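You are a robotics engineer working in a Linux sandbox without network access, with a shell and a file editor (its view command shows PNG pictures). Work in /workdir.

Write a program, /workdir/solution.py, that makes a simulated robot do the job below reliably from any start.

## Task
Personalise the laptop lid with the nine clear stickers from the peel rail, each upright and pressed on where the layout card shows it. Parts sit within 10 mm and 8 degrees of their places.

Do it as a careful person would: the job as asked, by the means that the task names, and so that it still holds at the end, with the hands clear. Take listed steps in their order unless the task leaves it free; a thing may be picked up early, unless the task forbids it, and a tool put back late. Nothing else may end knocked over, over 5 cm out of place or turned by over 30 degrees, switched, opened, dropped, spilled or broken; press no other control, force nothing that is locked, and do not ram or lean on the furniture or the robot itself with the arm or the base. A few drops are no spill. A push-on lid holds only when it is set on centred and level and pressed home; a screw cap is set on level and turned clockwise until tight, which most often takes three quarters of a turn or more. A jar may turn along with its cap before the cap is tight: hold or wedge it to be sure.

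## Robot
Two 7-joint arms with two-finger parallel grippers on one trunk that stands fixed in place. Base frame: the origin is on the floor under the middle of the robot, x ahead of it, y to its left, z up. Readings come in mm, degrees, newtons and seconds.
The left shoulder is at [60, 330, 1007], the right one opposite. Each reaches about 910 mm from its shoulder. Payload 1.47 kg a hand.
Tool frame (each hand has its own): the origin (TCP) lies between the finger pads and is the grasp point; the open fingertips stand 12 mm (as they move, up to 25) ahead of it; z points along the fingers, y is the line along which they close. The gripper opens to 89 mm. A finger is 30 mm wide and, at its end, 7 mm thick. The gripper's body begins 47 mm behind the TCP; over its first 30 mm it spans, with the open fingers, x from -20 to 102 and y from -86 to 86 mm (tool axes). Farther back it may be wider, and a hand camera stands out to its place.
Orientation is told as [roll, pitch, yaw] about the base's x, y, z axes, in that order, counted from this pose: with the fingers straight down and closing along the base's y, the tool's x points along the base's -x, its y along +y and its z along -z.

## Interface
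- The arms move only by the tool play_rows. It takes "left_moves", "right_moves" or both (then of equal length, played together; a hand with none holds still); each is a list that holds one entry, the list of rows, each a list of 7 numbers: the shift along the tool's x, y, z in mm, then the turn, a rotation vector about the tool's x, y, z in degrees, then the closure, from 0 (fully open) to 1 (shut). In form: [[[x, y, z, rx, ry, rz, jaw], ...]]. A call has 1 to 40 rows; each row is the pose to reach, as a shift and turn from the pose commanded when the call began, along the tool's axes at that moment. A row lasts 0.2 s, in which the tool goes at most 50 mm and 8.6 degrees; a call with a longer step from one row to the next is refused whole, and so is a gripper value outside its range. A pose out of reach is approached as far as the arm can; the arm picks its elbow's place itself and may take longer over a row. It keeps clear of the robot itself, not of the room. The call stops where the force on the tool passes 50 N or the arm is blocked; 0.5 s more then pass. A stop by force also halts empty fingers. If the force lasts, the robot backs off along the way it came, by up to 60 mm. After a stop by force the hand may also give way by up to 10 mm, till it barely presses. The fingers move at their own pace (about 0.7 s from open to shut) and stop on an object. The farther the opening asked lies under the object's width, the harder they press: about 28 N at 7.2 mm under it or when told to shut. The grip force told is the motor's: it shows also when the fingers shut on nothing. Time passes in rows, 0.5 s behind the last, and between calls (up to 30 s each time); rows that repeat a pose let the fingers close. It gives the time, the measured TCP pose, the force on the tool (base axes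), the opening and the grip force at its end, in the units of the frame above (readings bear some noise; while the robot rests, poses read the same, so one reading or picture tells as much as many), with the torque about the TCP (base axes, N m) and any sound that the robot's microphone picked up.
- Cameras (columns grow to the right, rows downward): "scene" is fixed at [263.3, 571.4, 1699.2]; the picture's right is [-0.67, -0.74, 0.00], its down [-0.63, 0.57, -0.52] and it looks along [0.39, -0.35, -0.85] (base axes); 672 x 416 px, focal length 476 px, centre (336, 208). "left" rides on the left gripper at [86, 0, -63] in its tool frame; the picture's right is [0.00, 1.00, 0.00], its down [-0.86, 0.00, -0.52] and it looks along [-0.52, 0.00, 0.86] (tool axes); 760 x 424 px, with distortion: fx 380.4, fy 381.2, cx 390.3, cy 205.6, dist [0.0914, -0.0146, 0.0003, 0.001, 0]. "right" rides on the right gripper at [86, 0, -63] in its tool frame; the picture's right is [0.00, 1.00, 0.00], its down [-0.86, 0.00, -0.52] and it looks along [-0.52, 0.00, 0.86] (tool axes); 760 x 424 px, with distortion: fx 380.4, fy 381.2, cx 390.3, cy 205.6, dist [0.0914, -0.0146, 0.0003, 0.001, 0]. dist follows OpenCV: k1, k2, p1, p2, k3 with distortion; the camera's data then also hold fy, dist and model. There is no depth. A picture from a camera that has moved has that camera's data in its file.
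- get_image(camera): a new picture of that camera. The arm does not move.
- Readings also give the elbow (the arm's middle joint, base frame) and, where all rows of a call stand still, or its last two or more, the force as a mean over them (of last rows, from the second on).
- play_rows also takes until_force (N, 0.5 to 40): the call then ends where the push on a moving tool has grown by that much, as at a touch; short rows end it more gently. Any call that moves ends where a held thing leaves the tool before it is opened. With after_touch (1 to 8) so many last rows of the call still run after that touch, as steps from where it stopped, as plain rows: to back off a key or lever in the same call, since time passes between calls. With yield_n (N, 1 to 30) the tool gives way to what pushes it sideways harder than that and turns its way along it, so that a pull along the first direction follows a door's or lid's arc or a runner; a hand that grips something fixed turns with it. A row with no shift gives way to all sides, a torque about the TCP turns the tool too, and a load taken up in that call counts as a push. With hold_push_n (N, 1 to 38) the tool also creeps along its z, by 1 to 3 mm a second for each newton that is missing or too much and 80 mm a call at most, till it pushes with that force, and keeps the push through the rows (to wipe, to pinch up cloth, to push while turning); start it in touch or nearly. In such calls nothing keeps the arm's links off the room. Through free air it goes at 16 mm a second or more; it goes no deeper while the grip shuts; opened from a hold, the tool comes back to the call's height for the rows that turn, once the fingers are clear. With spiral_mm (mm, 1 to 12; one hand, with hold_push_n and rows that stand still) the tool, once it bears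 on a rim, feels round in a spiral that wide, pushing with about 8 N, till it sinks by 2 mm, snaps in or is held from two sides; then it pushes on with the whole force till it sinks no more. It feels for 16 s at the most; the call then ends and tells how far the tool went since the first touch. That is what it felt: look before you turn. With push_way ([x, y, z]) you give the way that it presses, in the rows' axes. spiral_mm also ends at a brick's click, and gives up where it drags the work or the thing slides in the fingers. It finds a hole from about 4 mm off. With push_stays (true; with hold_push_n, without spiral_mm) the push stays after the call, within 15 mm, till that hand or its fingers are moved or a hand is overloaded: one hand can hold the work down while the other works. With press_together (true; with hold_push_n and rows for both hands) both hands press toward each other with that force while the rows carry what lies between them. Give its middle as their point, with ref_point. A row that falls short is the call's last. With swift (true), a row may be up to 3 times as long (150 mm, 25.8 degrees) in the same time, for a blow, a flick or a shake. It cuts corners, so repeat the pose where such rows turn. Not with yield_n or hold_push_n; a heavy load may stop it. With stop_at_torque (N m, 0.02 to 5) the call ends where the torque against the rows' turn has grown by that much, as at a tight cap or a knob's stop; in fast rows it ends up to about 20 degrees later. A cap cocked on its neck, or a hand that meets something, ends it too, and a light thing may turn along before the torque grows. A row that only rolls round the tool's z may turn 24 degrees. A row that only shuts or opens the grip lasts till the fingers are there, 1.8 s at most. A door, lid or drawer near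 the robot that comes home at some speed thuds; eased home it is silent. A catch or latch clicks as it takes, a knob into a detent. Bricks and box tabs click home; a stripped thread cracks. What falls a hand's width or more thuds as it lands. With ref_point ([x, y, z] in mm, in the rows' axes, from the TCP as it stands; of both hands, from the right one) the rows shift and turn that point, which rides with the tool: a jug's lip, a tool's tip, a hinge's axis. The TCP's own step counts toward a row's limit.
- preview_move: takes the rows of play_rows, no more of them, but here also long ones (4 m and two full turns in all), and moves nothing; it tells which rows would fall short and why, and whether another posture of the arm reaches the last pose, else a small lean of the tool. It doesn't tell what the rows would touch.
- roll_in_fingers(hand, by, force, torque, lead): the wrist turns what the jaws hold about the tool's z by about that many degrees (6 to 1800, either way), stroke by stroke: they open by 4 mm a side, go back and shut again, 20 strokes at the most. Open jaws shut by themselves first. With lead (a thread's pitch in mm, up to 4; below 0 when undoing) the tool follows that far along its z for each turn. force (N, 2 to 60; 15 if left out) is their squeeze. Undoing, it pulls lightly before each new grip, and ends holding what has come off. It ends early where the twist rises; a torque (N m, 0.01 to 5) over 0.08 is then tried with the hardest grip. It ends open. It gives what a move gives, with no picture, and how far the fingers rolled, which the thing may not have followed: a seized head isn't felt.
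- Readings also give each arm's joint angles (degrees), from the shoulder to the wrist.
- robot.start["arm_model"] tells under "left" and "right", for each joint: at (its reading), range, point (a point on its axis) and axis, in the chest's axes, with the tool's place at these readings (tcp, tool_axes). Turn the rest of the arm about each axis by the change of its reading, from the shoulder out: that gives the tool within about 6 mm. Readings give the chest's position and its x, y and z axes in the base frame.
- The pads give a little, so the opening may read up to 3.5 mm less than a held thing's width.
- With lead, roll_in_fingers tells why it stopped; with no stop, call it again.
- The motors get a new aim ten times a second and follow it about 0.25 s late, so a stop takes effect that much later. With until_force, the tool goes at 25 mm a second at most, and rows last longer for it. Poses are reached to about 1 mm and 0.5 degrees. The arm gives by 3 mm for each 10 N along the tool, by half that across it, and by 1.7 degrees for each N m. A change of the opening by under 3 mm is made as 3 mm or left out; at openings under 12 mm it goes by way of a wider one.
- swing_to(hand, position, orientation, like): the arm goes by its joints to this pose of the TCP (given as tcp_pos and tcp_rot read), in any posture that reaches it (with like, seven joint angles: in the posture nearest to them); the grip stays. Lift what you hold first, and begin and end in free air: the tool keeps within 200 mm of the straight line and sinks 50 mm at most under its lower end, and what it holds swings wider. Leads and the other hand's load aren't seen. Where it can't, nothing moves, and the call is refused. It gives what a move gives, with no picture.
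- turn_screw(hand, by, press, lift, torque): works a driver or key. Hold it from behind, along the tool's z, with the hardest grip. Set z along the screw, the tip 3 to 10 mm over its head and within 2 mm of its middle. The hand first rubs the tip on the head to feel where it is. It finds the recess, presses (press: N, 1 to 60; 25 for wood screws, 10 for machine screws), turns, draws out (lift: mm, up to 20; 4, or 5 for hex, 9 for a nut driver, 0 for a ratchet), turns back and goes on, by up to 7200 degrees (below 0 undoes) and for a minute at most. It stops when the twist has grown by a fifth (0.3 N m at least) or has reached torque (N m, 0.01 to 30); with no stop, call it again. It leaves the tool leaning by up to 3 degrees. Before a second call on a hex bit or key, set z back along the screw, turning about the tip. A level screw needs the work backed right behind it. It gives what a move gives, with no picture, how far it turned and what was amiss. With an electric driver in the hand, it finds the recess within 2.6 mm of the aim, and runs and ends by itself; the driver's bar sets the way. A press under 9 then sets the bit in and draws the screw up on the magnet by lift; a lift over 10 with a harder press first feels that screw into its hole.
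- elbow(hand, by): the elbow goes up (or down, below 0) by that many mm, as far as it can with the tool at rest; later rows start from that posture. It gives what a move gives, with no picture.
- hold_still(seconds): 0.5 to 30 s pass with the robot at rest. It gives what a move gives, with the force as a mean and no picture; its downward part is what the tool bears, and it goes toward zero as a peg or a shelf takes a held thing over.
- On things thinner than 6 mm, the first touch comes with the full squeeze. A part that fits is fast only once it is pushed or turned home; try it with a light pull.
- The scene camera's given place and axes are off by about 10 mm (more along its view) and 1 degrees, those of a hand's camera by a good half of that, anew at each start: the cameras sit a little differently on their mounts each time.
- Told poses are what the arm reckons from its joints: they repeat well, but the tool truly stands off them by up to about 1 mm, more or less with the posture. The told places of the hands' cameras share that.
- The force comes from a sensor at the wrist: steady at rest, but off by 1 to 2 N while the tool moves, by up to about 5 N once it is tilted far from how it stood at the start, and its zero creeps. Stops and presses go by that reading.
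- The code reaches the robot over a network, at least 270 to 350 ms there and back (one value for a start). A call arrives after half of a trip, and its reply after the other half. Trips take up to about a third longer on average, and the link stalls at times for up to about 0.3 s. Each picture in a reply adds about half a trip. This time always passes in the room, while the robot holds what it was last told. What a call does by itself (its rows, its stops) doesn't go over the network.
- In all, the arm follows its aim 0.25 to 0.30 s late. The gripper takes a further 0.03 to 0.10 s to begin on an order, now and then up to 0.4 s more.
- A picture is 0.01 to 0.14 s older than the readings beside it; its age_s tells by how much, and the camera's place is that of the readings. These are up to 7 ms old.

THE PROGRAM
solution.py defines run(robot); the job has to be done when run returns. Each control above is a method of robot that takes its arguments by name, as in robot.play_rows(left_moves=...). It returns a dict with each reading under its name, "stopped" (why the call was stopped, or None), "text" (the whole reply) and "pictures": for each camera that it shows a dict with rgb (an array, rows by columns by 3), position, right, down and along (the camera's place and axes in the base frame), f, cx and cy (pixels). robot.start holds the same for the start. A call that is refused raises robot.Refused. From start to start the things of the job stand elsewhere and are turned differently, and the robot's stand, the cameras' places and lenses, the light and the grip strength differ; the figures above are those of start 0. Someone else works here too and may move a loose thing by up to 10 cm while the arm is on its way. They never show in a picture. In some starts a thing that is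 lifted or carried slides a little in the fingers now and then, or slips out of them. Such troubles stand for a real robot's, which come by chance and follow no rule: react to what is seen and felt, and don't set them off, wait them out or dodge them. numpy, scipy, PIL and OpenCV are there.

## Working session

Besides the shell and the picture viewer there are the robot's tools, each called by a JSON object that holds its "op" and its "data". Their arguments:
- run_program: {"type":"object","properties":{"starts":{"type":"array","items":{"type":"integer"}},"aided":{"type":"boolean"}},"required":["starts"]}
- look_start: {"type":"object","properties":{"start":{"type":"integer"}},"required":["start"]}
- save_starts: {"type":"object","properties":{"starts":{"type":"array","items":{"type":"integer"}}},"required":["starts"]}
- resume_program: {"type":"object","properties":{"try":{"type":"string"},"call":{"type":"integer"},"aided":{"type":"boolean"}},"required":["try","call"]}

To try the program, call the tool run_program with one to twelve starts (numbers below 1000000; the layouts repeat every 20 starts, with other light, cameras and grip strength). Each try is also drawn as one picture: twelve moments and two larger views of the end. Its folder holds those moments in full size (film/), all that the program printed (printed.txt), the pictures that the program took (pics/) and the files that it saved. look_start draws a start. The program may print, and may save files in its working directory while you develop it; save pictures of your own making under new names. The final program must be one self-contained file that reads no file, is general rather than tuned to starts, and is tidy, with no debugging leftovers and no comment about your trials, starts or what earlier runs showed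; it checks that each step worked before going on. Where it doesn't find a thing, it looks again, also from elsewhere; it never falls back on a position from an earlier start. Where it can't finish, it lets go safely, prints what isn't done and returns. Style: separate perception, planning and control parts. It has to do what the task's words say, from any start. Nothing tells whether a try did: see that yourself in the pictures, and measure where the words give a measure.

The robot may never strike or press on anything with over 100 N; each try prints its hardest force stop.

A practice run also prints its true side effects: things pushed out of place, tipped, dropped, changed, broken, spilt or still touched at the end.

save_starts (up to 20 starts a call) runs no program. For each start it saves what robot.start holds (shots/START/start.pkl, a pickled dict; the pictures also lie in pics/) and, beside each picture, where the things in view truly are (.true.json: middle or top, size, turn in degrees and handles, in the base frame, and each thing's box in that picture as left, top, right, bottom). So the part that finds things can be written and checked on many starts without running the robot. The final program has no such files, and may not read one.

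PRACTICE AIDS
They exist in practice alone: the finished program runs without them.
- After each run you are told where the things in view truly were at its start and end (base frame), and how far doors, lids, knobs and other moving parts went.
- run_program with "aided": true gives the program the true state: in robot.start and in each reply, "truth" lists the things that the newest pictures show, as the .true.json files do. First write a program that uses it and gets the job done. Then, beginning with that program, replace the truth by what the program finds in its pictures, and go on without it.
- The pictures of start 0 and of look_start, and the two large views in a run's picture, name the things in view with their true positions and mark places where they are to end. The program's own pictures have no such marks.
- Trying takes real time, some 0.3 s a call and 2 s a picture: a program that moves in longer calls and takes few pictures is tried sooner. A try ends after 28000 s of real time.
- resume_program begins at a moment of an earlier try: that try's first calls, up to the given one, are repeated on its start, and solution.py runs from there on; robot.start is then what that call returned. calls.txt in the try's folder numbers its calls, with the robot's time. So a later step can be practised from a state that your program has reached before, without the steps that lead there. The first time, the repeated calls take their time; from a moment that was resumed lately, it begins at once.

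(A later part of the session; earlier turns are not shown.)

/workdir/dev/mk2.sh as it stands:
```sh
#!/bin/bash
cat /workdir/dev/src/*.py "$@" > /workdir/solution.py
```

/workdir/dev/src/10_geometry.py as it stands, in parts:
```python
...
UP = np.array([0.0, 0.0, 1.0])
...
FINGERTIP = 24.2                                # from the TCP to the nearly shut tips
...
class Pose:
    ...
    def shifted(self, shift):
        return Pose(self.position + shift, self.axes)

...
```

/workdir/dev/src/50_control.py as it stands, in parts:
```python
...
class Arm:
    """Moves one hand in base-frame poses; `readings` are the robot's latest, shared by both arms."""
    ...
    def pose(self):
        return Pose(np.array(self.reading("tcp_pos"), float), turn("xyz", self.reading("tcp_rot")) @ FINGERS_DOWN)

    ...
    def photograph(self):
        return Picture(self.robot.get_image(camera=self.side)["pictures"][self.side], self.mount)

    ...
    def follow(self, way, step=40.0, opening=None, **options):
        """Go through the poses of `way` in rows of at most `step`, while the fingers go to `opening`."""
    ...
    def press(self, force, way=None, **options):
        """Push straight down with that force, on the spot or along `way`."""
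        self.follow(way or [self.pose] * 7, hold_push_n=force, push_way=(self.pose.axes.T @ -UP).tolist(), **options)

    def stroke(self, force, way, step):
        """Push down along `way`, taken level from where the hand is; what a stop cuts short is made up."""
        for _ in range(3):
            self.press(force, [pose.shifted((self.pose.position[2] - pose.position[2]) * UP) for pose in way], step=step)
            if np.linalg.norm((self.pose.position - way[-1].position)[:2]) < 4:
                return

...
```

```bash
cd /workdir/dev; cat src/20_picture.py src/25_features.py src/30_card.py src/35_rail.py
```

```text
# ----------------------------------------------------------------------------
# Perception
# ----------------------------------------------------------------------------

FAINT_MATCH = 0.45      # likeness to a motif that is worth a closer look
GOOD_MATCH = 0.80       # likeness that counts as the motif


@dataclass
class Sheet:
    """A rectangle on a plane that a picture can be resampled onto, `scale` pixels a mm."""
    centre: np.ndarray
    right: np.ndarray
    up: np.ndarray
    width: float
    height: float
    scale: float

    @classmethod
    def level(cls, spot, width, height, scale):
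        ahead = heading_vector(spot.heading)
        return cls(spot.position, np.cross(ahead, UP), ahead, width, height, scale)

    @property
    def normal(self):
        return np.cross(self.right, self.up)

    @property
    def shape(self):
        return round(self.height * self.scale), round(self.width * self.scale)

    def points(self, pixels):
        flat = (np.asarray(pixels, float) - (np.array(self.shape[::-1]) - 1) / 2) / self.scale
        return self.centre + flat[..., :1] * self.right - flat[..., 1:] * self.up

    def grid(self):
        rows, columns = np.indices(self.shape)
        return self.points(np.dstack([columns, rows]))


class Mount:
    """How a hand camera truly sits, against its told place: shift and turn in its own axes."""

    def __init__(self):
        self.error = np.zeros(6)

    def correct(self, position, axes):
        return (position + axes @ self.error[:3],
                axes @ cv2.Rodrigues(np.radians(self.error[3:]))[0])


class Picture:
    def __init__(self, data, mount):
        self.rgb = np.ascontiguousarray(data["rgb"])
        self.mount = mount
        self.slack = np.zeros(3)        # how far the arm stood off its reckoning
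        self.told_position = np.array(data["position"], float)
        self.told_axes = Rotation.from_matrix(
            np.column_stack([data["right"], data["down"], data["along"]])).as_matrix()
        self.lens = np.array([[data["f"], 0, data["cx"]], [0, data.get("fy", data["f"]), data["cy"]], [0, 0, 1]])
        self.distortion = np.array(data.get("dist", np.zeros(5)), float)

    @property
    def camera(self):
        return self.mount.correct(self.told_position + self.slack, self.told_axes)

    def project(self, points):
        """Pixels of points; those far outside the view get pixels outside the picture."""
        position, axes = self.camera
        local = (np.asarray(points, float) - position) @ axes
        depth = np.maximum(local[..., 2], 1e-3)
        x, y = np.clip(local[..., 0] / depth, -1.3, 1.3), np.clip(local[..., 1] / depth, -1.0, 1.0)
        k1, k2, p1, p2, k3 = self.distortion
        r2 = x * x + y * y
        gain = 1 + r2 * (k1 + r2 * (k2 + r2 * k3))
        bent = np.stack([x * gain + 2 * p1 * x * y + p2 * (r2 + 2 * x * x),
                         y * gain + 2 * p2 * x * y + p1 * (r2 + 2 * y * y)], axis=-1)
        return bent * np.diag(self.lens)[:2] + self.lens[:2, 2]

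    def rays(self, pixels):
        flat = cv2.undistortPoints(np.asarray(pixels, float).reshape(-1, 1, 2), self.lens, self.distortion)
        return np.c_[flat[:, 0], np.ones(len(flat))] @ self.camera[1].T

    def hits(self, pixels, origin, normal):
        """Where the pixels' rays meet a plane."""
        position, rays = self.camera[0], self.rays(pixels)
        return position + rays * (((origin - position) @ normal) / (rays @ normal))[:, None]

    def middle(self, height):
        """The point at that height in the middle of what the fingers leave free of the view."""
        return self.hits([self.lens[:2, 2] - [0, 60]], height * UP, UP)[0]

    def resample(self, sheet):
        """The picture as seen on the sheet, and a mask of where it has data."""
        pixels = self.project(sheet.grid()).astype(np.float32)
        image = cv2.remap(self.rgb, pixels, None, cv2.INTER_CUBIC)
        seen = ((pixels > 1) & (pixels < np.array(self.rgb.shape[1::-1]) - 2)).all(axis=-1)
        return image, seen


class Features:
    """Keypoints of an image, for matching it with other views of the same print."""

    def __init__(self, image, mask=None):
        grey = cv2.cvtColor(image, cv2.COLOR_RGB2GRAY)
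        grey = (255 * (grey / max(np.percentile(grey, 99), 1)).clip(0, 1) ** 0.7).astype(np.uint8)
        if mask is not None:
            mask = cv2.erode(mask.astype(np.uint8), np.ones((7, 7), np.uint8))
        finder = cv2.SIFT_create(3000, contrastThreshold=0.02, enable_precise_upscale=True)
        keypoints, self.descriptors = finder.detectAndCompute(grey, mask)
        self.pixels = np.array([keypoint.pt for keypoint in keypoints]).reshape(-1, 2)

    def match(self, other, tolerance, perspective=False):
        """Pairs of pixels, here and in the other image, that agree on one mapping."""
        nothing = np.zeros((0, 2)), np.zeros((0, 2))
        if min(len(self.pixels), len(other.pixels)) < 8:
            return nothing
        nearest = cv2.BFMatcher().knnMatch(self.descriptors, other.descriptors, k=2)
        clear = {tuple(other.pixels[a.trainIdx]): a.queryIdx for a, b in nearest if a.distance < 0.85 * b.distance}
        if len(clear) < 8:
            return nothing
        here, there = self.pixels[list(clear.values())], np.array(list(clear))
        fit = cv2.findHomography if perspective else cv2.estimateAffinePartial2D
        mapping, agree = fit(here, there, method=cv2.RANSAC, ransacReprojThreshold=tolerance, maxIters=10000)
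        return nothing if mapping is None else (here[agree.ravel() > 0], there[agree.ravel() > 0])


def common_pixels(pictures, sheet):
    """For each two pictures, the pixels where both show the same points on or near the sheet."""
    features = [Features(*picture.resample(sheet)) for picture in pictures]
    links = []
    for i, j in itertools.combinations(range(len(pictures)), 2):
        here, there = features[i].match(features[j], 0.8 * sheet.scale, perspective=True)
        if len(here) >= 15:
            some = np.linspace(0, len(here) - 1, min(len(here), 50)).astype(int)
            here, there = here[some], there[some]
            links.append((pictures[i], pictures[i].project(sheet.points(here)),
                          pictures[j], pictures[j].project(sheet.points(there))))
    return links


def disagreement(links, origin, normal):
    """How far apart linked pixels fall on a plane."""
    return np.concatenate([(first.hits(here, origin, normal) - second.hits(there, origin, normal)).ravel()
                           for first, here, second, there in links])


def calibrate(mount, pictures, place, height_known=False):
    """Fit the camera's mount to views of a level print near `place`; gives the print's height."""
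    height = place[2]
    for _ in range(1 if height_known else 2):
        links = common_pixels(pictures, Sheet.level(Spot(np.r_[place[:2], height], 0), 210, 180, 1.6))
        if len(links) < 2 * len(pictures) - 3:
            raise Trouble("too few views of the lid's picture match")

        def residuals(values):
            mount.error = values[:6]
            for picture, slack in zip(pictures, values[7:].reshape(-1, 3)):
                picture.slack = slack
            return np.r_[2 * disagreement(links, values[6] * UP, UP), 20 * height_known * (values[6] - place[2]),
                         values[:3] / 8, values[3:6], 2 * values[7:]]

        fit = least_squares(residuals, np.r_[mount.error, height, np.zeros(3 * len(pictures))],
                            loss="soft_l1", max_nfev=30)
        misfit, height = np.median(np.abs(residuals(fit.x))), fit.x[6]
    if misfit > 1 or np.abs(fit.x[7:]).max() > 3:
        mount.error = np.zeros(6)
        raise Trouble("the views of the lid's picture disagree")
    return height


def disc(radius):
    return cv2.getStructuringElement(cv2.MORPH_ELLIPSE, (2 * round(radius) + 1,) * 2)


def plain_marks(image, scale):
    """Boxes (left, top, right, bottom) of sticker-sized coloured marks that stand alone on a plain ground."""
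    smooth = cv2.GaussianBlur(image, (0, 0), 0.7)
    ground = cv2.medianBlur(image, 2 * round(40 * scale) + 1) + np.float32(8)
    ratio = (smooth + np.float32(8)) / ground
    coloured = (np.ptp(ratio, axis=2) > 0.2) & (np.ptp(ground, axis=2) < 0.3 * ground.max(axis=2))
    marked = np.abs(ratio - 1).max(axis=2) > 0.15
    joined = cv2.morphologyEx(coloured.astype(np.uint8), cv2.MORPH_CLOSE, disc(4 * scale))
    count, labels, stats, _ = cv2.connectedComponentsWithStats(joined)
    boxes = []
    for label in range(1, count):
        size = stats[label, 2:4] / scale
        if not (14 < size.max() < 1.1 * STICKER_LENGTH and size.min() > 3):
            continue
        near = cv2.dilate((labels == label).astype(np.uint8), disc(8 * scale))
        ring = smooth[cv2.dilate(near, disc(4 * scale)) > near] + np.float32(8)
        if (np.abs(ring / np.median(ring, axis=0) - 1).max(axis=1) > 0.15).mean() < 0.2:
            pieces = cv2.connectedComponents((marked & (near > 0)).astype(np.uint8))[1]
            rows, columns = np.nonzero(np.isin(pieces, pieces[(labels == label) & (pieces > 0)]))
            boxes.append([columns.min(), rows.min(), columns.max(), rows.max()])
    return np.array(boxes, int).reshape(-1, 4)


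def find_card(picture):
    """Rough middle of the layout card: the largest group of marks on a plain ground, or None."""
    boxes = plain_marks(picture.rgb, 0.5)
    if len(boxes) < 5:
        return None
    middles = (boxes[:, :2] + boxes[:, 2:]) / 2
    close = np.linalg.norm(middles[:, None] - middles, axis=2) < 150
    group = middles[close[close.sum(axis=1).argmax()]]
    if len(group) < 5:
        return None
    middle = (group.min(axis=0) + group.max(axis=0)) / 2
    return picture.hits([middle], (WORK_HEIGHT + 25) * UP, UP)[0]


def chroma(image):
    """Colour without brightness, as a complex number whose angle is the hue."""
    red, green, blue = np.moveaxis(image.astype(np.float32), -1, 0)
    return (red - (green + blue) / 2) + 0.866j * (green - blue)


class Motif:
    """What is printed on one sticker, as the card shows it, and where it belongs on the lid."""
    SCALE = 2.0

    def __init__(self, patch, ground, place):
        self.white, self.place = (ground / ground.mean()).astype(np.float32), place
        colours = chroma(patch / self.white)
        total = (colours * np.abs(colours)).sum()
        self.hue = total / abs(total)
        self.shape = self.ink(colours)

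    def __str__(self):
        ahead, left = self.place
        return f"the sticker for {-left:+.0f} mm across and {ahead:+.0f} mm up from the lid's print"

    def ink(self, colours):
        aligned = colours * np.conj(self.hue)
        return np.maximum(aligned.real - 1.5 * np.abs(aligned.imag), 0).astype(np.float32)

    def response(self, image, seen, scale, rows=slice(None)):
        """Likeness to the motif (or to some rows of it) for each place in a resampled image."""
        shape = cv2.resize(self.shape, None, fx=scale / self.SCALE, fy=scale / self.SCALE, interpolation=cv2.INTER_AREA)
        first, last, _ = rows.indices(len(shape))
        window, shape = slice(first, len(image) - len(shape) + last), shape[first:last]
        ink = self.ink(chroma(image[window] / self.white))
        likeness = cv2.matchTemplate(ink, shape, cv2.TM_CCOEFF_NORMED)
        strength = cv2.matchTemplate(ink, shape / shape.sum(), cv2.TM_CCORR)
        in_view = cv2.matchTemplate(seen[window].astype(np.float32), shape / shape.sum(), cv2.TM_CCORR) > 0.99
        return likeness * np.minimum(strength / 15, 1) * in_view


def peak_of(response):
    """Height and sub-pixel place (from the middle; right, down) of the highest point."""
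    row, column = np.unravel_index(response.argmax(), response.shape)
    place = np.array([column, row], float)
    for axis, (line, at) in enumerate(((response[row], column), (response[:, column], row))):
        if 0 < at < len(line) - 1:
            place[axis] += (line[at + 1] - line[at - 1]) / (2 * (2 * line[at] - line[at - 1] - line[at + 1]) + 1e-9)
    return float(response[row, column]), place - (np.array(response.shape[::-1]) - 1) / 2


def match_motif(picture, motif, spot, reach, turns=(0,), rows=slice(None)):
    """Best likeness to the motif within `reach` of a spot, and the spot where it is found."""
    best = (-1.0, spot)
    for degrees in turns:
        turned = spot.moved(0, 0, degrees)
        sheet = Sheet.level(turned, STICKER_WIDTH + 2 * reach, STICKER_LENGTH + 2 * reach, Motif.SCALE)
        score, (right, down) = peak_of(motif.response(*picture.resample(sheet), Motif.SCALE, rows))
        if score > best[0]:
            best = score, turned.moved(-down / Motif.SCALE, -right / Motif.SCALE)
    return best


def upright_sheet(centre, normal, width, height, scale):
    """A sheet on a standing plane whose normal points to the viewer."""
    right = np.cross(UP, normal) / np.linalg.norm(np.cross(UP, normal))
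    return Sheet(centre, right, np.cross(normal, right), width, height, scale)


def fit_card(pictures, rough_middle):
    """The card's plane, from views of it."""
    centre, normal = rough_middle, CARD_FACING
    for _ in range(2):
        sheet = upright_sheet(centre, normal, 260, 170, 2.0)
        links = common_pixels(pictures, sheet)
        if not links:
            raise Trouble("the views of the layout card do not match")

        def plane(values):
            tilted = normal + values[1] * sheet.right + values[2] * sheet.up
            return centre + values[0] * normal, tilted / np.linalg.norm(tilted)

        fit = least_squares(lambda values: disagreement(links, *plane(values)), np.zeros(3), loss="soft_l1")
        origin, normal = plane(fit.x)
        centre = links[0][0].hits(links[0][1], origin, normal).mean(axis=0)
    if np.percentile(np.abs(fit.fun), 75) > 3:
        raise Trouble("the views of the layout card disagree")
    return upright_sheet(centre, normal, 260, 170, 2.0)


def find_print(card_picture, card, picture):
    """Rough middle of the print that is already on the lid and that the card shows too, or None."""
    sheet = Sheet.level(Spot(picture.middle(WORK_HEIGHT), 0), 800, 700, 1.0)
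    image, seen = picture.resample(sheet)
    off_card = (sheet.grid() - card.centre)[..., 0] < -80
    _, there = Features(*card_picture.resample(card)).match(Features(image, seen & off_card), 4)
    if len(there) < 10 or np.ptp(there, axis=0).min() < 40:
        return None
    return sheet.points((there.min(axis=0) + there.max(axis=0)) / 2)


def similarity(source, target):
    """Least-squares turn and scale (as a complex factor) and the two means, for pixel pairs."""
    source, target = source @ [1, 1j], target @ [1, 1j]
    a, b = source - source.mean(), target - target.mean()
    return (b * a.conj()).sum() / (a * a.conj()).sum().real, source.mean(), target.mean()


class Lid:
    """The laptop lid, known by the print on it; `spot` is the print's middle, headed as on the card."""

    def __init__(self, top_view, middle, card_picture, card):
        sheet = Sheet.level(Spot(middle, 0), 240, 240, 1.4)
        on_card, on_lid = Features(*card_picture.resample(card)).match(Features(*top_view.resample(sheet)), 2)
        if len(on_card) < 20:
            raise Trouble("the card's picture does not match the lid")
        factor, card_mean, lid_mean = similarity(on_card, on_lid)
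        self.spot = Spot(sheet.points([lid_mean.real, lid_mean.imag]), -np.degrees(np.angle(factor)))
        shrink = sheet.scale / (abs(factor) * card.scale)
        self.on_card = Sheet(card.points([card_mean.real, card_mean.imag]), shrink * card.right, shrink * card.up,
                             460, 360, Motif.SCALE)
        self.sheet = Sheet.level(self.spot, 180, 140, 1.6)
        self.features = Features(*top_view.resample(self.sheet))

    def locate(self, picture, reach):
        """Where a picture shows the lid's spot, within about `reach` of the last one; or None."""
        sheet = Sheet.level(self.spot, self.sheet.width + 2 * reach, self.sheet.height + 2 * reach, self.sheet.scale)
        known, found = self.features.match(Features(*picture.resample(sheet)), 2.5)
        if len(known) < 15:
            return None
        factor, known_mean, found_mean = similarity(known, found)
        if abs(abs(factor) - 1) > 0.04:
            return None
        middle = found_mean + factor / abs(factor) * ((np.array(self.sheet.shape[::-1]) - 1) / 2 @ [1, 1j] - known_mean)
        return Spot(sheet.points([middle.real, middle.imag]), wrapped(self.spot.heading - np.degrees(np.angle(factor))))

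    def is_under(self, points):
        """Whether points lie over the lid, taken with a margin."""
        local = (points - self.spot.position) @ turn("z", self.spot.heading)
        return (np.abs(local[..., :2]) < [140, 180]).all(axis=-1)

    def place_of(self, motif):
        return self.spot.moved(*motif.place)


def read_layout(card_picture, lid):
    """The motifs that the card shows around the lid's print: the marks that share one ground."""
    image, seen = card_picture.resample(lid.on_card)
    seen[[0, -1]] = seen[:, [0, -1]] = False
    middles = [np.array([left + right, top + bottom]) / 2 for left, top, right, bottom in plain_marks(image, Motif.SCALE)
               if seen[top:bottom + 1, left:right + 1].all()]
    if len(middles) < STICKER_COUNT:
        raise Trouble(f"only {len(middles)} stickers were read off the card")
    size = round(STICKER_WIDTH * Motif.SCALE), round(STICKER_LENGTH * Motif.SCALE)
    patches = [cv2.getRectSubPix(image, size, tuple(middle)) for middle in middles]
    grounds = np.array([np.median(np.concatenate([patch[:6], patch[-6:]]), axis=(0, 1)) for patch in patches])
    oddness = np.abs(grounds / np.median(grounds, axis=0) - 1).max(axis=1)
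    chosen = np.argsort(oddness)[:STICKER_COUNT]
    if oddness[chosen].max() > 0.25:
        raise Trouble("not all the marks that were read lie on the card")
    places = ((np.array(lid.on_card.shape) - 1) / 2 - np.array(middles)[:, ::-1]) / Motif.SCALE
    return [Motif(patches[index], grounds[index], places[index]) for index in chosen]


def lies_in_place(picture, motif, place):
    score, seen = match_motif(picture, motif, place, 15, range(-12, 13, 3))
    return score > GOOD_MATCH and seen.is_near(place, *PLACE_TOLERANCE)


def find_row(picture, motifs, lid):
    """Rough spots of the motifs on the rail: in the straight row along which they match best."""
    best_total, best = -1.0, {}
    for heading in range(-50, 51, 5):
        sheet = Sheet.level(Spot(picture.middle(WORK_HEIGHT), heading), 800, 600, 0.8)
        image, seen = picture.resample(sheet)
        seen &= ~lid.is_under(sheet.grid())
        responses = np.array([motif.response(image, seen, sheet.scale) for motif in motifs])
        totals = maximum_filter1d(responses.max(axis=2), 17, axis=1).sum(axis=0)
        if totals.max() > best_total:
            best_total, best = totals.max(), {}
            row = int(np.flatnonzero(totals == best_total).mean())
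            responses[:, np.abs(np.arange(responses.shape[1]) - row) > 9] = 0
            for motif, response in zip(motifs, responses):
                score, offset = peak_of(response)
                if score > FAINT_MATCH:
                    best[motif] = Spot(sheet.points(offset + (np.array(sheet.shape[::-1]) - 1) / 2), heading)
    return best


def identify(pictures, motifs, line):
    """Spots of the motifs in close views of the row through `line`, each on a sticker of its own."""
    sheet = Sheet.level(line, 900, STICKER_LENGTH + 70, 1.5)
    views = [picture.resample(sheet) for picture in pictures]
    responses = np.array([np.max([motif.response(*view, sheet.scale) for view in views], axis=0) for motif in motifs])
    profiles = responses.max(axis=1)
    best, span = profiles.max(axis=0), round(STICKER_WIDTH * sheet.scale)
    columns = np.flatnonzero((best == maximum_filter1d(best, 2 * span - 1)) & (best > GOOD_MATCH))
    scores = maximum_filter1d(profiles, span // 2, axis=1)[:, columns]
    spots = {}
    for index, slot in zip(*linear_sum_assignment(scores, maximize=True)):
        if scores[index, slot] > GOOD_MATCH:
            near = np.abs(np.arange(len(best)) - columns[slot]) < span / 2
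            right, down = peak_of(responses[index] * near)[1] / sheet.scale
            spots[motifs[index]] = line.moved(-down, -right)
    return spots


def row_level(pictures, motifs, line):
    """The stickers' height, from the parallax between the views."""
    sightings = [(picture, identify([picture], motifs, line)) for picture in pictures]
    links = [(first, [first.project(here[motif].position)], second, [second.project(there[motif].position)])
             for (first, here), (second, there) in itertools.combinations(sightings, 2)
             for motif in here if motif in there]
    if not links:
        raise Trouble("no sticker on the rail was recognised in two views")
    fit = least_squares(lambda height: disagreement(links, height * UP, UP), line.position[2:], loss="cauchy")
    if np.median(np.abs(fit.fun)) > 2:
        raise Trouble("the views of the rail disagree")
    return fit.x[0]


def row_turn(pictures, spots):
    """The turn from their spots' heading at which the motifs match best together."""
    turns = np.arange(-9, 10, 1.5)
    scores = [sum(max(match_motif(picture, motif, spot, 4, [degrees])[0] for picture in pictures)
                  for motif, spot in spots.items()) for degrees in turns]
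    return 1.5 * peak_of(np.array([scores]))[1][0]


def measure_row(pictures, motifs, line):
    """Spots of those stickers that close views show in the row through `line`."""
    for _ in range(2):
        line = Spot(np.r_[line.position[:2], row_level(pictures, motifs, line)], line.heading)
        spots = identify(pictures, motifs, line)
        if not spots:
            raise Trouble("no sticker on the rail was recognised")
        line = Spot(np.mean([spot.position for spot in spots.values()], axis=0),
                    line.heading + row_turn(pictures, spots))
    return {motif: Spot(spot.position, line.heading) for motif, spot in spots.items()}
```

```bash
cd /workdir/dev; cat exp.py e13.py e14.py spy.py sum.sh; ls ../runs | tail -30
```

```text
np.set_printoptions(precision=0,suppress=True,linewidth=200)
class X:
    keys=['letter n','sun','letter d','letter r','fir','letter e','letter o','mountain','letter i']
    def __init__(s,robot):
        s.rd=rd=dict(robot.start); s.L=Arm(robot,'left',rd); s.R=Arm(robot,'right',rd); s.T={}
        r=s.tr('sticker peel rail'); s.id=int(r['centre'][1])
        s.rail=Spot(np.array(r['centre'])*[1,1,0]+810*UP,r['yaw']+90); s.lap=np.array(s.tr('laptop')['centre'],float)
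        s.R.travel([RIGHT_ARM_REST])
    def tr(s,k):
        s.T.update({t['name']:t for t in s.rd['truth']}); return s.T[k]
    def pick(s,i,depth,dip):
        L=s.L; s.k=f'clear {s.keys[i]} sticker'; sp=Spot(np.array(s.tr(s.k)['centre'],float),s.rail.heading); s.dip=dip
        way=Peel(sp.moved(depth-GRIP_DEPTH,0),30,90); L.set_opening(38); L.travel(way.key_poses); L.move([way.ready]+way.approach); L.set_opening(0); L.move(way.lift)
        s.place=Spot(np.array([s.lap[0]-(76 if i<7 else 15),s.lap[1]-130+45*(i%7),777.7]),0)
        lay=LayDown(s.place,Fetch('left',30,90),dip,s.place)
        L.travel([lay.hover.shifted(30*UP)]+lay.key_poses[1:]); L.move([lay.hover]+lay.roll[:2]); L.follow(lay.roll[2:],until_force=12)
        s.log=[f'({depth},{dip})']; return lay
    def st(s,tag=''):
        t=s.tr(s.k); o=s.place.offset_of(Spot(np.array(t['centre'],float),t['yaw']+90)); L=s.L; tip=L.pose.position+FINGERTIP*L.pose.axes[:,2]; f=s.rd['left_wrist_force']
        s.log.append(f"{tag}({o[0]:.0f},{o[1]:.0f},{o[2]:.0f}) t{t['tilt']:.0f} top{t['foot_top_z'][1]-778:.0f} tip{tip[0]-fold_of(s.place).position[0]:.0f},{tip[2]-777.7:.1f} F{f[0]:.0f},{f[1]:.0f},{f[2]:.0f}"+(' STOP:'+s.rd['stopped'][29:50] if s.rd['stopped'] else ''))
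    def out(s): print('##',' | '.join(s.log),flush=True)

np.set_printoptions(precision=0,suppress=True,linewidth=200)
# F open, F wipe, hand shift while opening, pick dip
SETS={-111:(12,8,8,30),-110:(12,8,4,30),-136:(12,8,8,45),-150:(15,8,8,45),-144:(9,8,8,45),-146:(12,8,0,30)}
def run(robot):
    rd=dict(robot.start); L=Arm(robot,'left',rd); R=Arm(robot,'right',rd); T={}
    def tr(k):
        T.update({t['name']:t for t in rd['truth']}); return T[k]
    r=tr('sticker peel rail'); F,F2,sh,pd=SETS[int(r['centre'][1])]
    rail=Spot(np.array(r['centre'])*[1,1,0]+810*UP,r['yaw']+90); lap=np.array(tr('laptop')['centre'],float)
    R.travel([RIGHT_ARM_REST])
    keys=['letter n','sun','letter d','letter r','fir','letter e','letter o','mountain','letter i']
    print('## set',F,F2,sh,pd,R.joints)
    try:
      for i,(dd,dip) in enumerate(((0,97),(2,97),(-2,97),(4,97),(-4,97),(2,92),(-2,92),(4,92),(6,92))):
        k=f'clear {keys[i]} sticker'; s=Spot(np.array(tr(k)['centre'],float),rail.heading)
        way=Peel(s.moved(dd,0),90,pd); L.set_opening(40); L.travel(way.key_poses); L.move([way.ready]+way.approach); L.move([0]+way.lift)
        w0=rd['left_width']
        place=Spot(np.array([lap[0]-(80 if i<7 else 15),lap[1]-130+45*(i%7),777.5]),0)
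        def st():
            t=tr(k); o=place.offset_of(Spot(np.array(t['centre'],float),t['yaw']+90))
            return f"({o[0]:.0f},{o[1]:.0f},{o[2]:.0f}) top{t['foot_top_z'][1]-778:.0f} tip{L.pose.position[2]-FINGERTIP*np.sin(np.radians(dip))-777.5:.1f} F{rd['left_wrist_force'][2]:.0f}"+(' STOP' if rd['stopped'] else '')
        lay=LayDown(place,Hold(90,False),dip,place)
        L.travel([lay.hover.shifted(40*UP)]+lay.key_poses[1:]); L.move([lay.hover]+lay.roll)
        L.follow([L.pose]*7,hold_push_n=F); log=[st()]
        p=L.pose.shifted(sh*lay.ahead); L.opening=16; L.follow([p]*4,hold_push_n=F)
        log.append(st())
        L.follow([L.pose.shifted(-(26+sh)*lay.ahead)],step=3,hold_push_n=F2); log.append(st())
        L.follow([L.pose.shifted(22*UP-5*lay.ahead)],step=8); L.follow([0]); log.append(st())
        print('##',(14+dd,dip),w0,' | '.join(log),'HELD' if L.holds_film() else '',flush=True)
        if L.holds_film(): break
        L.move([lay.hover.shifted(40*UP)])
    except Exception as e: print('##',repr(e),rd['text'])
    print('\n'*3000)
SETS={-111:[(13,95,12),(13,95,25),(13,110,12),(13,120,12),(16,95,12),(16,105,12),(16,120,12)],
      -110:[(13,95,4),(13,115,6),(13,125,6),(15,110,6),(15,115,6),(17,100,6),(11,125,12)]}
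def run(robot):
    x=X(robot); L=x.L
    for i,(depth,dip,F) in enumerate(SETS[x.id]):
      try:
        lay=x.pick(i,depth,dip); x.log.append(f'F{F}')
        L.press(F,[L.pose]*12); x.st('tack')
        p=L.pose; L.follow([p.shifted((F*.65+2)*UP)]*3); x.st('up')
        p=L.pose; L.follow([p.shifted(np.array([0,6.,0]))]*3,step=2); x.st('side')
        L.follow([p]*3,step=2)
        L.press(12); L.press(12,[L.pose.shifted(6*lay.ahead)]*4,opening=16); L.stroke(8,[lay.down.shifted(-26*lay.ahead)],3)
        L.follow([L.pose.shifted(24*UP-5*lay.ahead)],step=8); L.set_opening(0); x.st('end'); x.out()
        if L.holds_film(): break
        L.move([lay.hover.shifted(30*UP)])
      except Exception as e: print('##',repr(e)); break
    print('\n'*3000)


# ---- development logging (not part of the final program)
import functools, time as _time, traceback, pickle as _pickle
_TARGET={'fir':(-135.4,31.4),'sun':(115.9,70.2),'mountain':(115.9,7),'letter r':(-126.8,-79),'letter i':(-84.5,-79),'letter d':(-42,-79),'letter e':(1,-79),'letter o':(84.3,-79),'letter n':(127.5,-79)}
_T={}; _N=[0]; _JOB=[None]
np.set_printoptions(precision=1,suppress=True,linewidth=200)
def _name(m): return min(_TARGET,key=lambda k:np.hypot(_TARGET[k][0]+22+m.place[1],_TARGET[k][1]-20.5-m.place[0]))
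def _state(k):
    t=_T.get(f'clear {k} sticker'); lap=_T.get('laptop')
    if not t or not lap: return ''
    goal=Spot(np.array(lap['centre'],float),lap['yaw']-90).moved(_TARGET[k][1],-_TARGET[k][0])
    return f"[{k}: off {goal.offset_of(Spot(np.array(t['centre'],float),t['yaw']+90))} tilt {t['tilt']} z {t['foot_top_z']}]"
class _Spy:
    def __init__(self,robot): self._r=robot; self.start=robot.start; self.Refused=robot.Refused; self._take(robot.start)
    def _take(self,r): _T.update({t['name']:t for t in r.get('truth',[])})
    def __getattr__(self,n):
        def call(**k):
            _N[0]+=1
            try: r=getattr(self._r,n)(**k)
            except self.Refused as e: print('##   REFUSED call',_N[0],n,k.get('hand'),np.round(k.get('like',0)),str(e)[:150]); raise
            self._take(r)
            if r.get('stopped'): print('##   STOP call',_N[0],n,r['stopped'],[x for x in k if 'moves' not in x],r['text'][:200].replace('\n',' '))
            return r
        return call
def _wrap(cls,n):
    f=getattr(cls,n)
    def g(self,*a,**k):
        _JOB[0]=self
        for x in a:
            if isinstance(x,Motif): self._m=_name(x)
            if isinstance(x,Fetch): print('##  ',x)
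        try: return f(self,*a,**k)
        except Trouble as e: print('##   TROUBLE in',n,e); raise
        finally:
            rd=self.left.readings
            print('##',n,'call',_N[0],'t',rd['clock'],'w',rd['left_width'],rd['right_width'],_state(self._m) if hasattr(self,'_m') else '',flush=True)
            if n=='read_card' and self.lid is not None:
                print('##   lid',self.lid.spot.position,round(self.lid.spot.heading,1),'mount',self.left.mount.error,len(self.motifs))
                try: _pickle.dump((self.left.mount.error,self.lid.spot.position,self.lid.spot.heading,[vars(m) for m in self.motifs]),open('state.pkl','wb'))
                except Exception as e: print(e)
            if n=='survey_rail':
                for m,s in self.on_rail.items():
                    t=_T.get(f'clear {_name(m)} sticker')
                    print('##   ',_name(m),s.position,round(s.heading,1),Spot(np.array(t['centre'],float),t['yaw']+90).offset_of(s) if t else '')
    setattr(cls,n,g)
for _n in ('read_card','survey_rail','peel','hand_over','lay','release','rub_down','put_back','search_lid'):
    if hasattr(Job,_n): _wrap(Job,_n)
_mm=match_motif
import sys as _sys
def match_motif(picture,motif,spot,*a):
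    r=_mm(picture,motif,spot,*a); who=_sys._getframe(1).f_code.co_name
    if who in('peel','lay','lies_in_place'): print('##   see',who,_name(motif),round(r[0],2),spot.offset_of(r[1]))
    return r
_loc=Lid.locate
def _locate(self,p,reach):
    r=_loc(self,p,reach)
    if r is None or not r.is_near(self.spot,1.5,.7): print('##   lid',_sys._getframe(2).f_code.co_name,_sys._getframe(2).f_lineno,None if r is None else self.spot.offset_of(r))
    return r
Lid.locate=_locate
_fl=Job.feel_lid
def _feel(self,p):
    r=_fl(self,p); print('##   felt',p,r); return r
Job.feel_lid=_feel
_run=run
def run(robot):
    try: _run(_Spy(robot))
    except Exception: print('## CRASH',traceback.format_exc())
    for k in _TARGET: print('## END',_state(k))
    print('\n'*3000)
#!/bin/bash
# compact summary of runs
for r in "$@"; do echo "== $r"; grep -E 'STOP|REFUSED|TROUBLE|CRASH|Setback|one:|Cannot|##   lid [a-z]|felt|Error|  File' $r/printed.txt | cut -c1-230
grep '##   see' $r/printed.txt | python3 -c "
import sys,re,collections
d=collections.defaultdict(list)
for l in sys.stdin:
    m=re.match(r'##   see (\w+) (.*?) (-?[\d.]+) \[(.*)\]',l); v=[float(x) for x in m[4].split()]
    d[m[1]].append(f'{m[2][-3:].strip()[-3:] if not m[2].startswith(\"letter\") else m[2][-1]}:{float(m[3]):.2f}({v[0]:.0f},{v[1]:.0f})')
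for k in ('peel','lay'): print(k,*d[k])
print('low',*[x for x in d['lies_in_place'] if float(x.split(':')[1][:4])<.85])"
grep '## END' $r/printed.txt | sed -E 's/## END \[(letter )?//; s/: off//; s/tilt 0 z \[77[67].0, 77[89].0\]\]//' | tr -s ' ' | tr '\n' ' '; echo; done
019_start14
019_start2
019_start3
019_start5
019_start6
019_start7
019_start8
020_start0
020_start11
020_start12
020_start17
020_start5
020_start8
021_start0
021_start11
021_start12
021_start17
021_start5
021_start8
022_start1
022_start8
022_start9
023_start14
023_start16
023_start3
023_start4
023_start6
023_start8
024_start0
024_start5
```

```bash
cd /workdir/runs; for r in 021_*; do echo == $r; grep '^##' $r/printed.txt | cut -c1-200; done; grep -h '^##' 024_*/printed.txt | cut -c1-150
```

```text
== 021_start0
## set 12 8 8 30 [-68.   7. -10.  92.   1.  81. -87.]
## (14, 97) 0.3 (9,2,0) top17 tip3.4 F12 | (9,2,0) top10 tip0.5 F11 | (0,2,0) top0 tip2.5 F7 | (0,2,0) top0 tip18.2 F0 
## (16, 97) 0.3 (8,0,0) top17 tip1.1 F11 | (8,0,0) top16 tip-0.4 F8 | (-1,1,0) top0 tip2.4 F9 | (-1,1,0) top0 tip17.8 F0 
## (12, 97) 0.3 (8,0,0) top17 tip6.9 F11 | (8,0,0) top9 tip1.4 F8 | (0,0,0) top0 tip2.4 F7 | (0,0,0) top0 tip18.1 F0 
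## (18, 97) 0.3 (9,0,0) top17 tip1.7 F11 | (9,0,0) top14 tip-0.5 F12 | (1,0,0) top0 tip2.5 F7 | (1,0,0) top0 tip18.5 F0 
## (10, 97) 0.3 (9,2,0) top17 tip8.4 F14 | (9,2,0) top17 tip0.2 F8 | (0,2,0) top0 tip2.8 F8 | (0,2,0) top0 tip19.7 F0 
## (16, 92) 0.3 (9,0,0) top17 tip1.7 F12 | (9,0,0) top16 tip0.5 F16 | (1,0,0) top0 tip1.3 F7 | (1,0,0) top0 tip17.0 F-0 
## (12, 92) 0.3 (9,-1,0) top17 tip6.8 F11 | (9,-1,0) top12 tip0.9 F11 | (0,-1,0) top0 tip1.3 F7 | (0,-1,0) top0 tip17.5 F0 
## (18, 92) 0.3 (9,2,0) top17 tip0.4 F12 | (8,2,0) top17 tip0.4 F12 | (7,2,0) top17 tip1.6 F0 STOP | (1,2,0) top0 tip23.3 F0 
## Trouble('the left hand did not reach its pose') clock: 263.2
== 021_start11
## set 12 8 0 30 [-68.   7.  -9.  92.   1.  82. -88.]
## (14, 97) 0.5 (10,1,0) top17 tip2.3 F11 | (9,1,0) top17 tip1.0 F10 | (2,1,0) top0 tip2.1 F7 | (2,1,0) top0 tip17.8 F-0 
## (16, 97) 0.5 (10,1,-1) top17 tip1.1 F11 | (8,1,-1) top17 tip-0.7 F13 | (1,1,-1) top0 tip2.1 F8 | (1,1,-1) top0 tip17.4 F-0 
## (12, 97) 0.5 (10,1,0) top17 tip4.5 F12 | (9,1,0) top17 tip1.4 F10 | (2,1,0) top0 tip2.3 F7 | (2,1,0) top0 tip18.0 F-0 
## Trouble('the left hand did not reach its pose') clock: 113.1
== 021_start12
## set 15 8 8 45 [-71.   7.  -6.  92.   1.  81. -87.]
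## (14, 97) 0.3 (10,0,0) top17 tip6.8 F14 | (10,0,0) top5 tip1.1 F13 | (1,0,0) top0 tip2.3 F7 | (1,0,0) top0 tip18.1 F-0 
## (16, 97) 0.3 (8,1,0) top17 tip5.2 F16 | (10,1,-1) top12 tip0.1 F11 | (2,1,-1) top0 tip2.6 F0 STOP | (2,1,-1) top0 tip24.6 F0 
## (12, 97) 0.3 (9,-1,0) top17 tip8.7 F14 | (9,-1,0) top16 tip0.9 F10 | (1,-1,0) top0 tip2.7 F8 | (1,-1,0) top0 tip18.6 F-0 
## (18, 97) 0.3 (10,-1,0) top17 tip5.2 F13 | (10,-1,0) top7 tip0.9 F13 | (6,-1,0) top16 tip4.1 F3 STOP | (1,-2,0) top36 tip24.7 F-0 HELD
== 021_start17
## set 9 8 8 45 [-69.   7.  -9.  91.   1.  82. -87.]
## (14, 97) 0.4 (10,2,0) top17 tip6.2 F8 | (10,2,0) top16 tip1.9 F5 | (2,2,0) top0 tip2.0 F8 | (2,2,0) top0 tip17.5 F0 
## (16, 97) 0.4 (10,2,0) top17 tip6.7 F9 | (13,1,-1) top19 tip1.4 F6 | (5,2,-1) top0 tip2.2 F7 | (5,2,-1) top0 tip17.8 F0 
## (12, 97) 0.4 (9,1,0) top17 tip8.3 F10 | (9,1,0) top12 tip1.5 F7 | (0,1,0) top0 tip2.0 F7 | (0,1,0) top0 tip17.3 F0 
## (18, 97) 0.4 (9,3,0) top17 tip4.7 F9 | (10,3,0) top12 tip0.5 F7 | (1,3,0) top0 tip2.0 F7 | (1,3,0) top0 tip17.6 F-0 
## (10, 97) 0.4 (10,2,-1) top17 tip10.4 F9 | (11,2,-1) top17 tip1.4 F7 | (2,2,-1) top0 tip2.1 F8 | (2,2,-1) top0 tip17.5 F0 
## (16, 92) 0.4 (11,1,0) top17 tip5.7 F7 | (11,1,0) top15 tip0.9 F7 | (2,1,0) top0 tip1.0 F8 | (2,1,0) top0 tip16.7 F0 
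## (12, 92) 0.4 (12,2,0) top17 tip9.2 F8 | (11,2,0) top17 tip0.5 F7 | (3,2,0) top0 tip1.1 F8 | (3,2,0) top0 tip16.6 F0 
## (18, 92) 0.4 (9,1,0) top17 tip6.5 F9 | (10,1,0) top13 tip0.6 F9 | (1,2,0) top0 tip0.8 F8 | (1,2,0) top0 tip15.7 F0 
## (20, 92) 0.4 (10,0,0) top17 tip5.0 F9 | (10,0,0) top17 tip0.1 F7 | (2,0,0) top0 tip0.8 F8 | (2,0,0) top0 tip15.6 F0 
== 021_start5
## set 12 8 4 30 [-66.   7. -11.  91.   1.  82. -87.]
## (14, 97) 0.3 (10,1,0) top17 tip4.1 F12 | (10,1,0) top17 tip1.7 F9 | (1,1,0) top0 tip2.5 F7 | (1,1,0) top0 tip18.1 F0 
## (16, 97) 0.3 (9,0,0) top17 tip1.9 F12 | (9,0,0) top17 tip-0.3 F9 | (1,0,0) top0 tip2.6 F7 | (1,0,0) top0 tip18.5 F0 
## (12, 97) 0.3 (9,1,0) top17 tip5.6 F11 | (9,1,0) top17 tip0.6 F8 | (1,1,0) top0 tip2.6 F7 | (1,1,0) top0 tip18.5 F0 
## (18, 97) 0.3 (9,1,0) top17 tip0.9 F13 | (8,1,0) top17 tip-0.1 F12 | (0,1,0) top0 tip2.5 F8 | (0,1,0) top0 tip18.2 F-0 
## (10, 97) 0.3 (8,0,0) top17 tip7.0 F12 | (8,0,0) top17 tip1.3 F8 | (-1,0,0) top0 tip2.5 F9 | (-1,0,0) top0 tip17.7 F-0 
## (16, 92) 0.3 (9,1,0) top17 tip1.6 F11 | (7,1,0) top17 tip0.5 F12 | (0,1,0) top0 tip1.5 F7 | (0,1,0) top0 tip16.8 F-0 
## (12, 92) 0.3 (8,1,0) top17 tip5.7 F12 | (8,1,0) top17 tip0.7 F9 | (0,1,0) top0 tip1.4 F9 | (0,1,0) top0 tip17.1 F-0 
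## (18, 92) 0.3 (10,0,0) top17 tip0.7 F11 | (9,0,0) top17 tip0.7 F11 | (3,0,0) top0 tip1.3 F8 | (3,0,0) top0 tip15.4 F0 
## Trouble('the left hand did not reach its pose') clock: 266.1
== 021_start8
## set 12 8 8 45 [-69.   7.  -8.  92.   1.  81. -87.]
## (14, 97) 0.4 (8,1,0) top17 tip7.2 F12 | (8,1,0) top9 tip1.2 F9 | (-1,1,0) top0 tip2.8 F9 | (-1,1,0) top0 tip18.1 F0 
## (16, 97) 0.4 (9,2,0) top17 tip5.2 F12 | (9,2,0) top9 tip1.0 F9 | (1,2,0) top0 tip2.6 F9 | (1,2,0) top0 tip18.4 F0 
## (12, 97) 0.4 (9,0,0) top17 tip8.8 F12 | (9,0,0) top18 tip1.5 F9 | (-3,0,0) top5 tip2.6 F7 | (-3,0,0) top0 tip19.7 F0 
## (18, 97) 0.4 (9,1,0) top17 tip5.2 F11 | (9,1,0) top10 tip1.5 F9 | (0,1,0) top0 tip2.7 F8 | (0,1,0) top0 tip18.7 F0 
## (10, 97) 0.4 (9,0,0) top17 tip9.0 F12 | (9,0,0) top17 tip0.2 F7 | (0,0,0) top0 tip2.7 F8 | (0,0,0) top0 tip19.2 F0 
## (16, 92) 0.4 (10,1,0) top17 tip2.7 F12 | (10,1,0) top16 tip0.7 F12 | (1,1,0) top0 tip1.4 F9 | (1,1,0) top0 tip16.8 F0 
## (12, 92) 0.4 (10,1,0) top17 tip8.7 F11 | (9,1,0) top17 tip0.7 F9 | (1,1,0) top0 tip1.7 F7 | (1,1,0) top0 tip17.9 F0 
## (18, 92) 0.4 (9,-1,0) top17 tip0.7 F12 | (12,-1,0) top17 tip0.4 F12 | (5,-1,0) top0 tip1.5 F9 | (5,-1,0) top0 tip16.1 F0 
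## (20, 92) 0.4 (9,1,0) top17 tip3.6 F12 | (9,1,0) top14 tip0.8 F12 | (1,1,0) top0 tip1.6 F8 | (1,1,0) top0 tip16.5 F-0 
## (13,95) | F12 | tack(9,1,0) t0 top17 tip1,3.7 F-4,2,12 | up(8,0,0) t13 top21 tip-0,7.6 F0,-0,0 | side(8,7,0) t15 top22 tip0,7.9 F0,1,0 | end(-1,0,0
## (13,95) | F25 | tack(8,0,0) t0 top17 tip0,3.6 F-11,2,24 | up(9,0,0) t22 top24 tip2,10.2 F3,-1,-1 | side(7,6,0) t20 top23 tip-0,9.3 F-0,0,0 | end(2,
## (13,110) | F12 | tack(-13,0,0) t179 top16 tip3,3.2 F-2,0,11 | up(-13,0,0) t165 top21 tip2,7.7 F1,0,2 | side(-14,5,0) t165 top21 tip2,7.8 F0,-1,2 | 
## (13,95) | F4 | tack(9,0,0) t0 top17 tip1,4.3 F-1,0,4 | up(9,0,0) t10 top20 tip1,7.3 F-0,1,0 | side(8,7,0) t11 top20 tip1,7.2 F-0,1,0 | end(1,0,0) t
## OutOfReach("a pose is out of the left arm's reach")
```

```bash
cd /workdir/runs; grep -h '^##' 023_start8/printed.txt | grep -n -i -B3 -A3 'sun' | cut -c1-170 | tail -32; ls 023_start8; grep -h -E '^## (lay|release)' 022_*/printed.txt 023_*/printed.txt | sed -E 's/.*\[(letter )?([a-z]+): off \[ *([-0-9.]+) .*/\2 \3/' | paste - - | awk '{printf "%s:%.0f ", $1, $4-$2+8.7} END {print ""}'
```

```text
12-##    letter o [ 481.3 -233.9  810.5] 0.0 [-0.7  2.1  0. ]
--
73-## release call 239 t 520.6 w 0.0 38.0 [letter d: off [0. 1. 1.] tilt 0 z [777.0, 778.0]]
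74-## rub_down call 244 t 533.3 w 0.0 38.0 [letter d: off [0. 1. 1.] tilt 0 z [777.0, 778.0]]
75-##   see lies_in_place letter d 0.95 [0.3 0.2 0. ]
76:##   see peel sun 0.96 [ 0.2 -0.   0. ]
77:## peel call 253 t 548.7 w 0.4 38.0 [sun: off [-244.2 -205.1    0. ] tilt 31 z [907.0, 934.0]]
78-##   Fetch(side='left', dip=30, spin=90)
79:##   see lay sun 0.88 [-0.4 -1.2  0. ]
80:## lay call 260 t 562.3 w 0.4 38.0 [sun: off [ 7.8 -0.1  0. ] tilt 2 z [778.0, 796.0]]
81:## release call 265 t 572.5 w 0.0 38.0 [sun: off [10.8 -0.1  0. ] tilt 0 z [777.0, 778.0]]
82:## rub_down call 270 t 585.4 w 0.0 38.0 [sun: off [10.8 -0.1  0. ] tilt 0 z [777.0, 778.0]]
83:##   see lies_in_place sun 0.98 [10.  -0.7  0. ]
84-##   see peel letter n 0.97 [-0.6 -0.3  0. ]
85-## peel call 279 t 600.4 w 0.4 38.0 [letter n: off [ -97.  -144.5    0. ] tilt 31 z [906.0, 933.0]]
86-##   Fetch(side='left', dip=30, spin=90)
--
94-##   see lies_in_place letter i 0.91 [-0.6 -0.1  0. ]
95-##   see lies_in_place letter d 0.97 [-0.6  0.2  0. ]
96-##   see lies_in_place letter r 0.82 [-1.   0.2  0. ]
97:##   see lies_in_place sun 1.0 [ 9.5 -0.4  0. ]
98-##   see lies_in_place letter e 1.0 [-1.1 -0.6  0. ]
99-##   see lies_in_place fir 1.0 [-0.7 -1.7  0. ]
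100-##   see lies_in_place letter o 0.76 [-3.5 -0.8  3. ]
--
103-##   see lies_in_place letter o 0.99 [-1.9 -1.   0. ]
104-##   see lies_in_place letter n 1.0 [ 2.3 -0.8  0. ]
105-## END [fir: off [-0.4 -1.4  0. ] tilt 0 z [777.0, 778.0]]
106:## END [sun: off [10.8 -0.1  0. ] tilt 0 z [777.0, 778.0]]
107-## END [mountain: off [-2.  -1.1  0. ] tilt 0 z [777.0, 778.0]]
108-## END [letter r: off [0.  0.2 0. ] tilt 0 z [777.0, 778.0]]
109-## END [letter i: off [-1.  -0.5  0. ] tilt 0 z [777.0, 778.0]]
calls.txt
film
film.png
pics
printed.txt
solution.py
state.pkl
i:19 mountain:19 o:1 e:2 fir:1 r:1 d:1 sun:19 n:1 i:18 mountain:18 o:1 e:1 fir:-0 r:1 d:2 sun:-24 i:16 mountain:19 o:17 e:16 fir:19 r:19 d:18 sun:19 n:-2 i:-0 mountain:1 o:17 e:15 fir:17 r:17 d:-2 sun:17 n:2 i:-3 mountain:18 o:17 e:16 fir:16 r:11 d:-4 sun:16 n:16 i:16 mountain:18 o:16 e:-1 fir:18 r:18 d:0 sun:15 n:-0 i:-0 mountain:19 o:16 e:16 fir:17 r:17 d:1 sun:15 n:-0 i:-1 mountain:2 o:17 e:15 fir:16 r:18 d:-2 sun:19 n:-2 i:-0 mountain:18 o:18 e:16 fir:17 r:17 d:16 sun:6 n:5 
```

```bash
cd /workdir/runs; sed -n 1,3p 023_start8/calls.txt | cut -c1-250; wc -l 023_start8/calls.txt
```

```text
1 3.9 s swing_to
2 6.3 s swing_to
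3 6.6 s get_image
302 023_start8/calls.txt
```

```bash
cd /workdir/dev; cat > e15.py <<'EOF'

np.set_printoptions(precision=1,suppress=True,linewidth=200)
F,SH,OP=12,6,16
def run(robot):
    rd=dict(robot.start); L=Arm(robot,'left',rd); L.opening=0; T={}
    def tip(): return L.pose.position+FINGERTIP*L.pose.axes[:,2]
    T.update({t['name']:t for t in rd['truth']})
    k=min((n for n in T if n.startswith('clear')),key=lambda n:np.linalg.norm(np.array(T[n]['centre'])-tip()))
    c0=np.array(T[k]['centre'],float); t0=tip(); ahead=c0-t0; ahead[2]=0; y=L.pose.axes[:,1].copy(); y[2]=0; ahead=y/np.linalg.norm(y)*np.sign(y@ahead); down=L.pose
    def st(tag):
        L.photograph(); T.update({t['name']:t for t in rd['truth']}); t=T[k]
        print('##',tag,k,'d',round((np.array(t['centre'])-c0)@ahead,1),'tilt',t['tilt'],t['foot_top_z'],'tip',round((tip()-t0)@ahead,1),round(tip()[2]-777.7,1),'F',rd['left_wrist_force'],'w',rd['left_width'],'dip',round(np.degrees(np.arccos(L.pose.axes[:,2]@ahead)),1),rd['clock'],rd['stopped'] or '')
    st('start'); print('##',L.joints)
    L.press(F); st('press')
    L.press(F,[L.pose.shifted(SH*ahead)]*4,opening=OP); st('open')
    L.stroke(8,[down.shifted(-26*ahead)],3); st('wipe')
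    L.follow([L.pose.shifted(24*UP-5*ahead)],step=8); st('end')
    print('\n'*3000)
EOF
./mk2.sh e15.py; sed -n 255,266p ../runs/023_start8/calls.txt | cut -c1-150
```

```text
255 556.4 s get_image
256 559.0 s play_rows
257 562.3 s play_rows
258 562.6 s get_image
259 565.1 s play_rows
260 566.7 s play_rows
261 569.7 s play_rows
262 571.3 s play_rows
263 572.5 s play_rows
264 574.3 s play_rows
265 576.5 s play_rows
266 582.6 s play_rows
```

{"op": "resume_program", "data": {"try": "023_start8", "call": 260, "aided": true}}

```text
start 8: the program ran to its end; ended at 574 s after 9 calls; force stops 0; side effects: none; picture: runs/025_start8/film.png
truly, at the start (base frame, mm): laptop middle [645.0, 335.0, 753.0], turned 90.0 degrees; clear letter n sticker middle [483.0, 64.0, 810.0], turned -90.0 degrees; clear sun sticker middle [483.0, 14.0, 810.0], turned -90.0 degrees; clear letter d sticker middle [483.0, -36.0, 810.0], turned -90.0 degrees; clear letter r sticker middle [483.0, -86.0, 810.0], turned -90.0 degrees; clear fir sticker middle [482.0, -136.0, 810.0], turned -90.0 degrees; clear letter e sticker middle [482.0, -186.0, 810.0], turned -90.0 degrees; clear letter o sticker middle [482.0, -236.0, 810.0], turned -90.0 degrees; clear mountain sticker middle [482.0, -286.0, 810.0], turned -90.0 degrees; clear letter i sticker middle [482.0, -336.0, 810.0], turned -90.0 degrees; sticker peel rail middle [520.0, -136.0, 775.0], turned -90.0 degrees; laptop lid middle [646.0, 335.0, 772.0], turned to -0.0 degrees (shut 0.0, open 100.0); motorbike sticker middle [666.0, 357.0, 778.0], turned -81.0 degrees
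truly, at the end (base frame, mm): laptop middle [645.0, 335.0, 753.0], turned 90.0 degrees; clear letter n sticker middle [482.0, 64.0, 810.0], turned -90.0 degrees; clear sun sticker middle [732.0, 219.0, 778.0], turned -90.0 degrees; clear letter d sticker middle [566.0, 378.0, 778.0], turned -90.0 degrees; clear letter r sticker middle [566.0, 461.0, 778.0], turned -90.0 degrees; clear fir sticker middle [676.0, 469.0, 778.0], turned -90.0 degrees; clear letter e sticker middle [567.0, 334.0, 778.0], turned -90.0 degrees; clear letter o sticker middle [566.0, 252.0, 778.0], turned -90.0 degrees; clear mountain sticker middle [650.0, 218.0, 778.0], turned -90.0 degrees; clear letter i sticker middle [565.0, 419.0, 778.0], turned -90.0 degrees; laptop lid middle [646.0, 335.0, 772.0], turned to -0.0 degrees (shut 0.0, open 100.0); motorbike sticker middle [666.0, 357.0, 778.0], turned -81.0 degrees; backing paper scrap middle [861.0, 257.0, 740.0], its own corners [[813.0, 249.0, 740.0], [833.0, 227.0, 740.0], [866.0, 221.0, 740.0], [877.0, 299.0, 740.0]], 100% lying open; printer paper flap middle [890.0, 176.0, 763.0], turned to 90.0 degrees (shut 0.0, open 90.0); printer tray extension middle [894.0, 194.0, 766.0], slid to 0.0 (shut 0.0, open 82.0); layout card middle [869.0, 441.0, 829.0], turned -92.0 degrees
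truly, parts that move: laptop lid turns from 0 (shut) to 100 (open) degrees: -0 at the start, -0 to -0 on the way, -0 at the end; printer power button slides from 0 (shut) to 2 (open) mm: -0 at the start, -0 to -0 on the way, -0 at the end; printer tray extension slides from 0 (shut) to 82 (open) mm: 0 at the start, 0 to 0 on the way, 0 at the end; printer paper flap turns from 0 (shut) to 90 (open) degrees: 90 at the start, 90 to 90 on the way, 90 at the end; printer copy button slides from 0 (shut) to 2 (open) mm: -0 at the start, -0 to -0 on the way, -0 at the end; printer scan button slides from 0 (shut) to 2 (open) mm: -0 at the start, -0 to -0 on the way, -0 at the end
```

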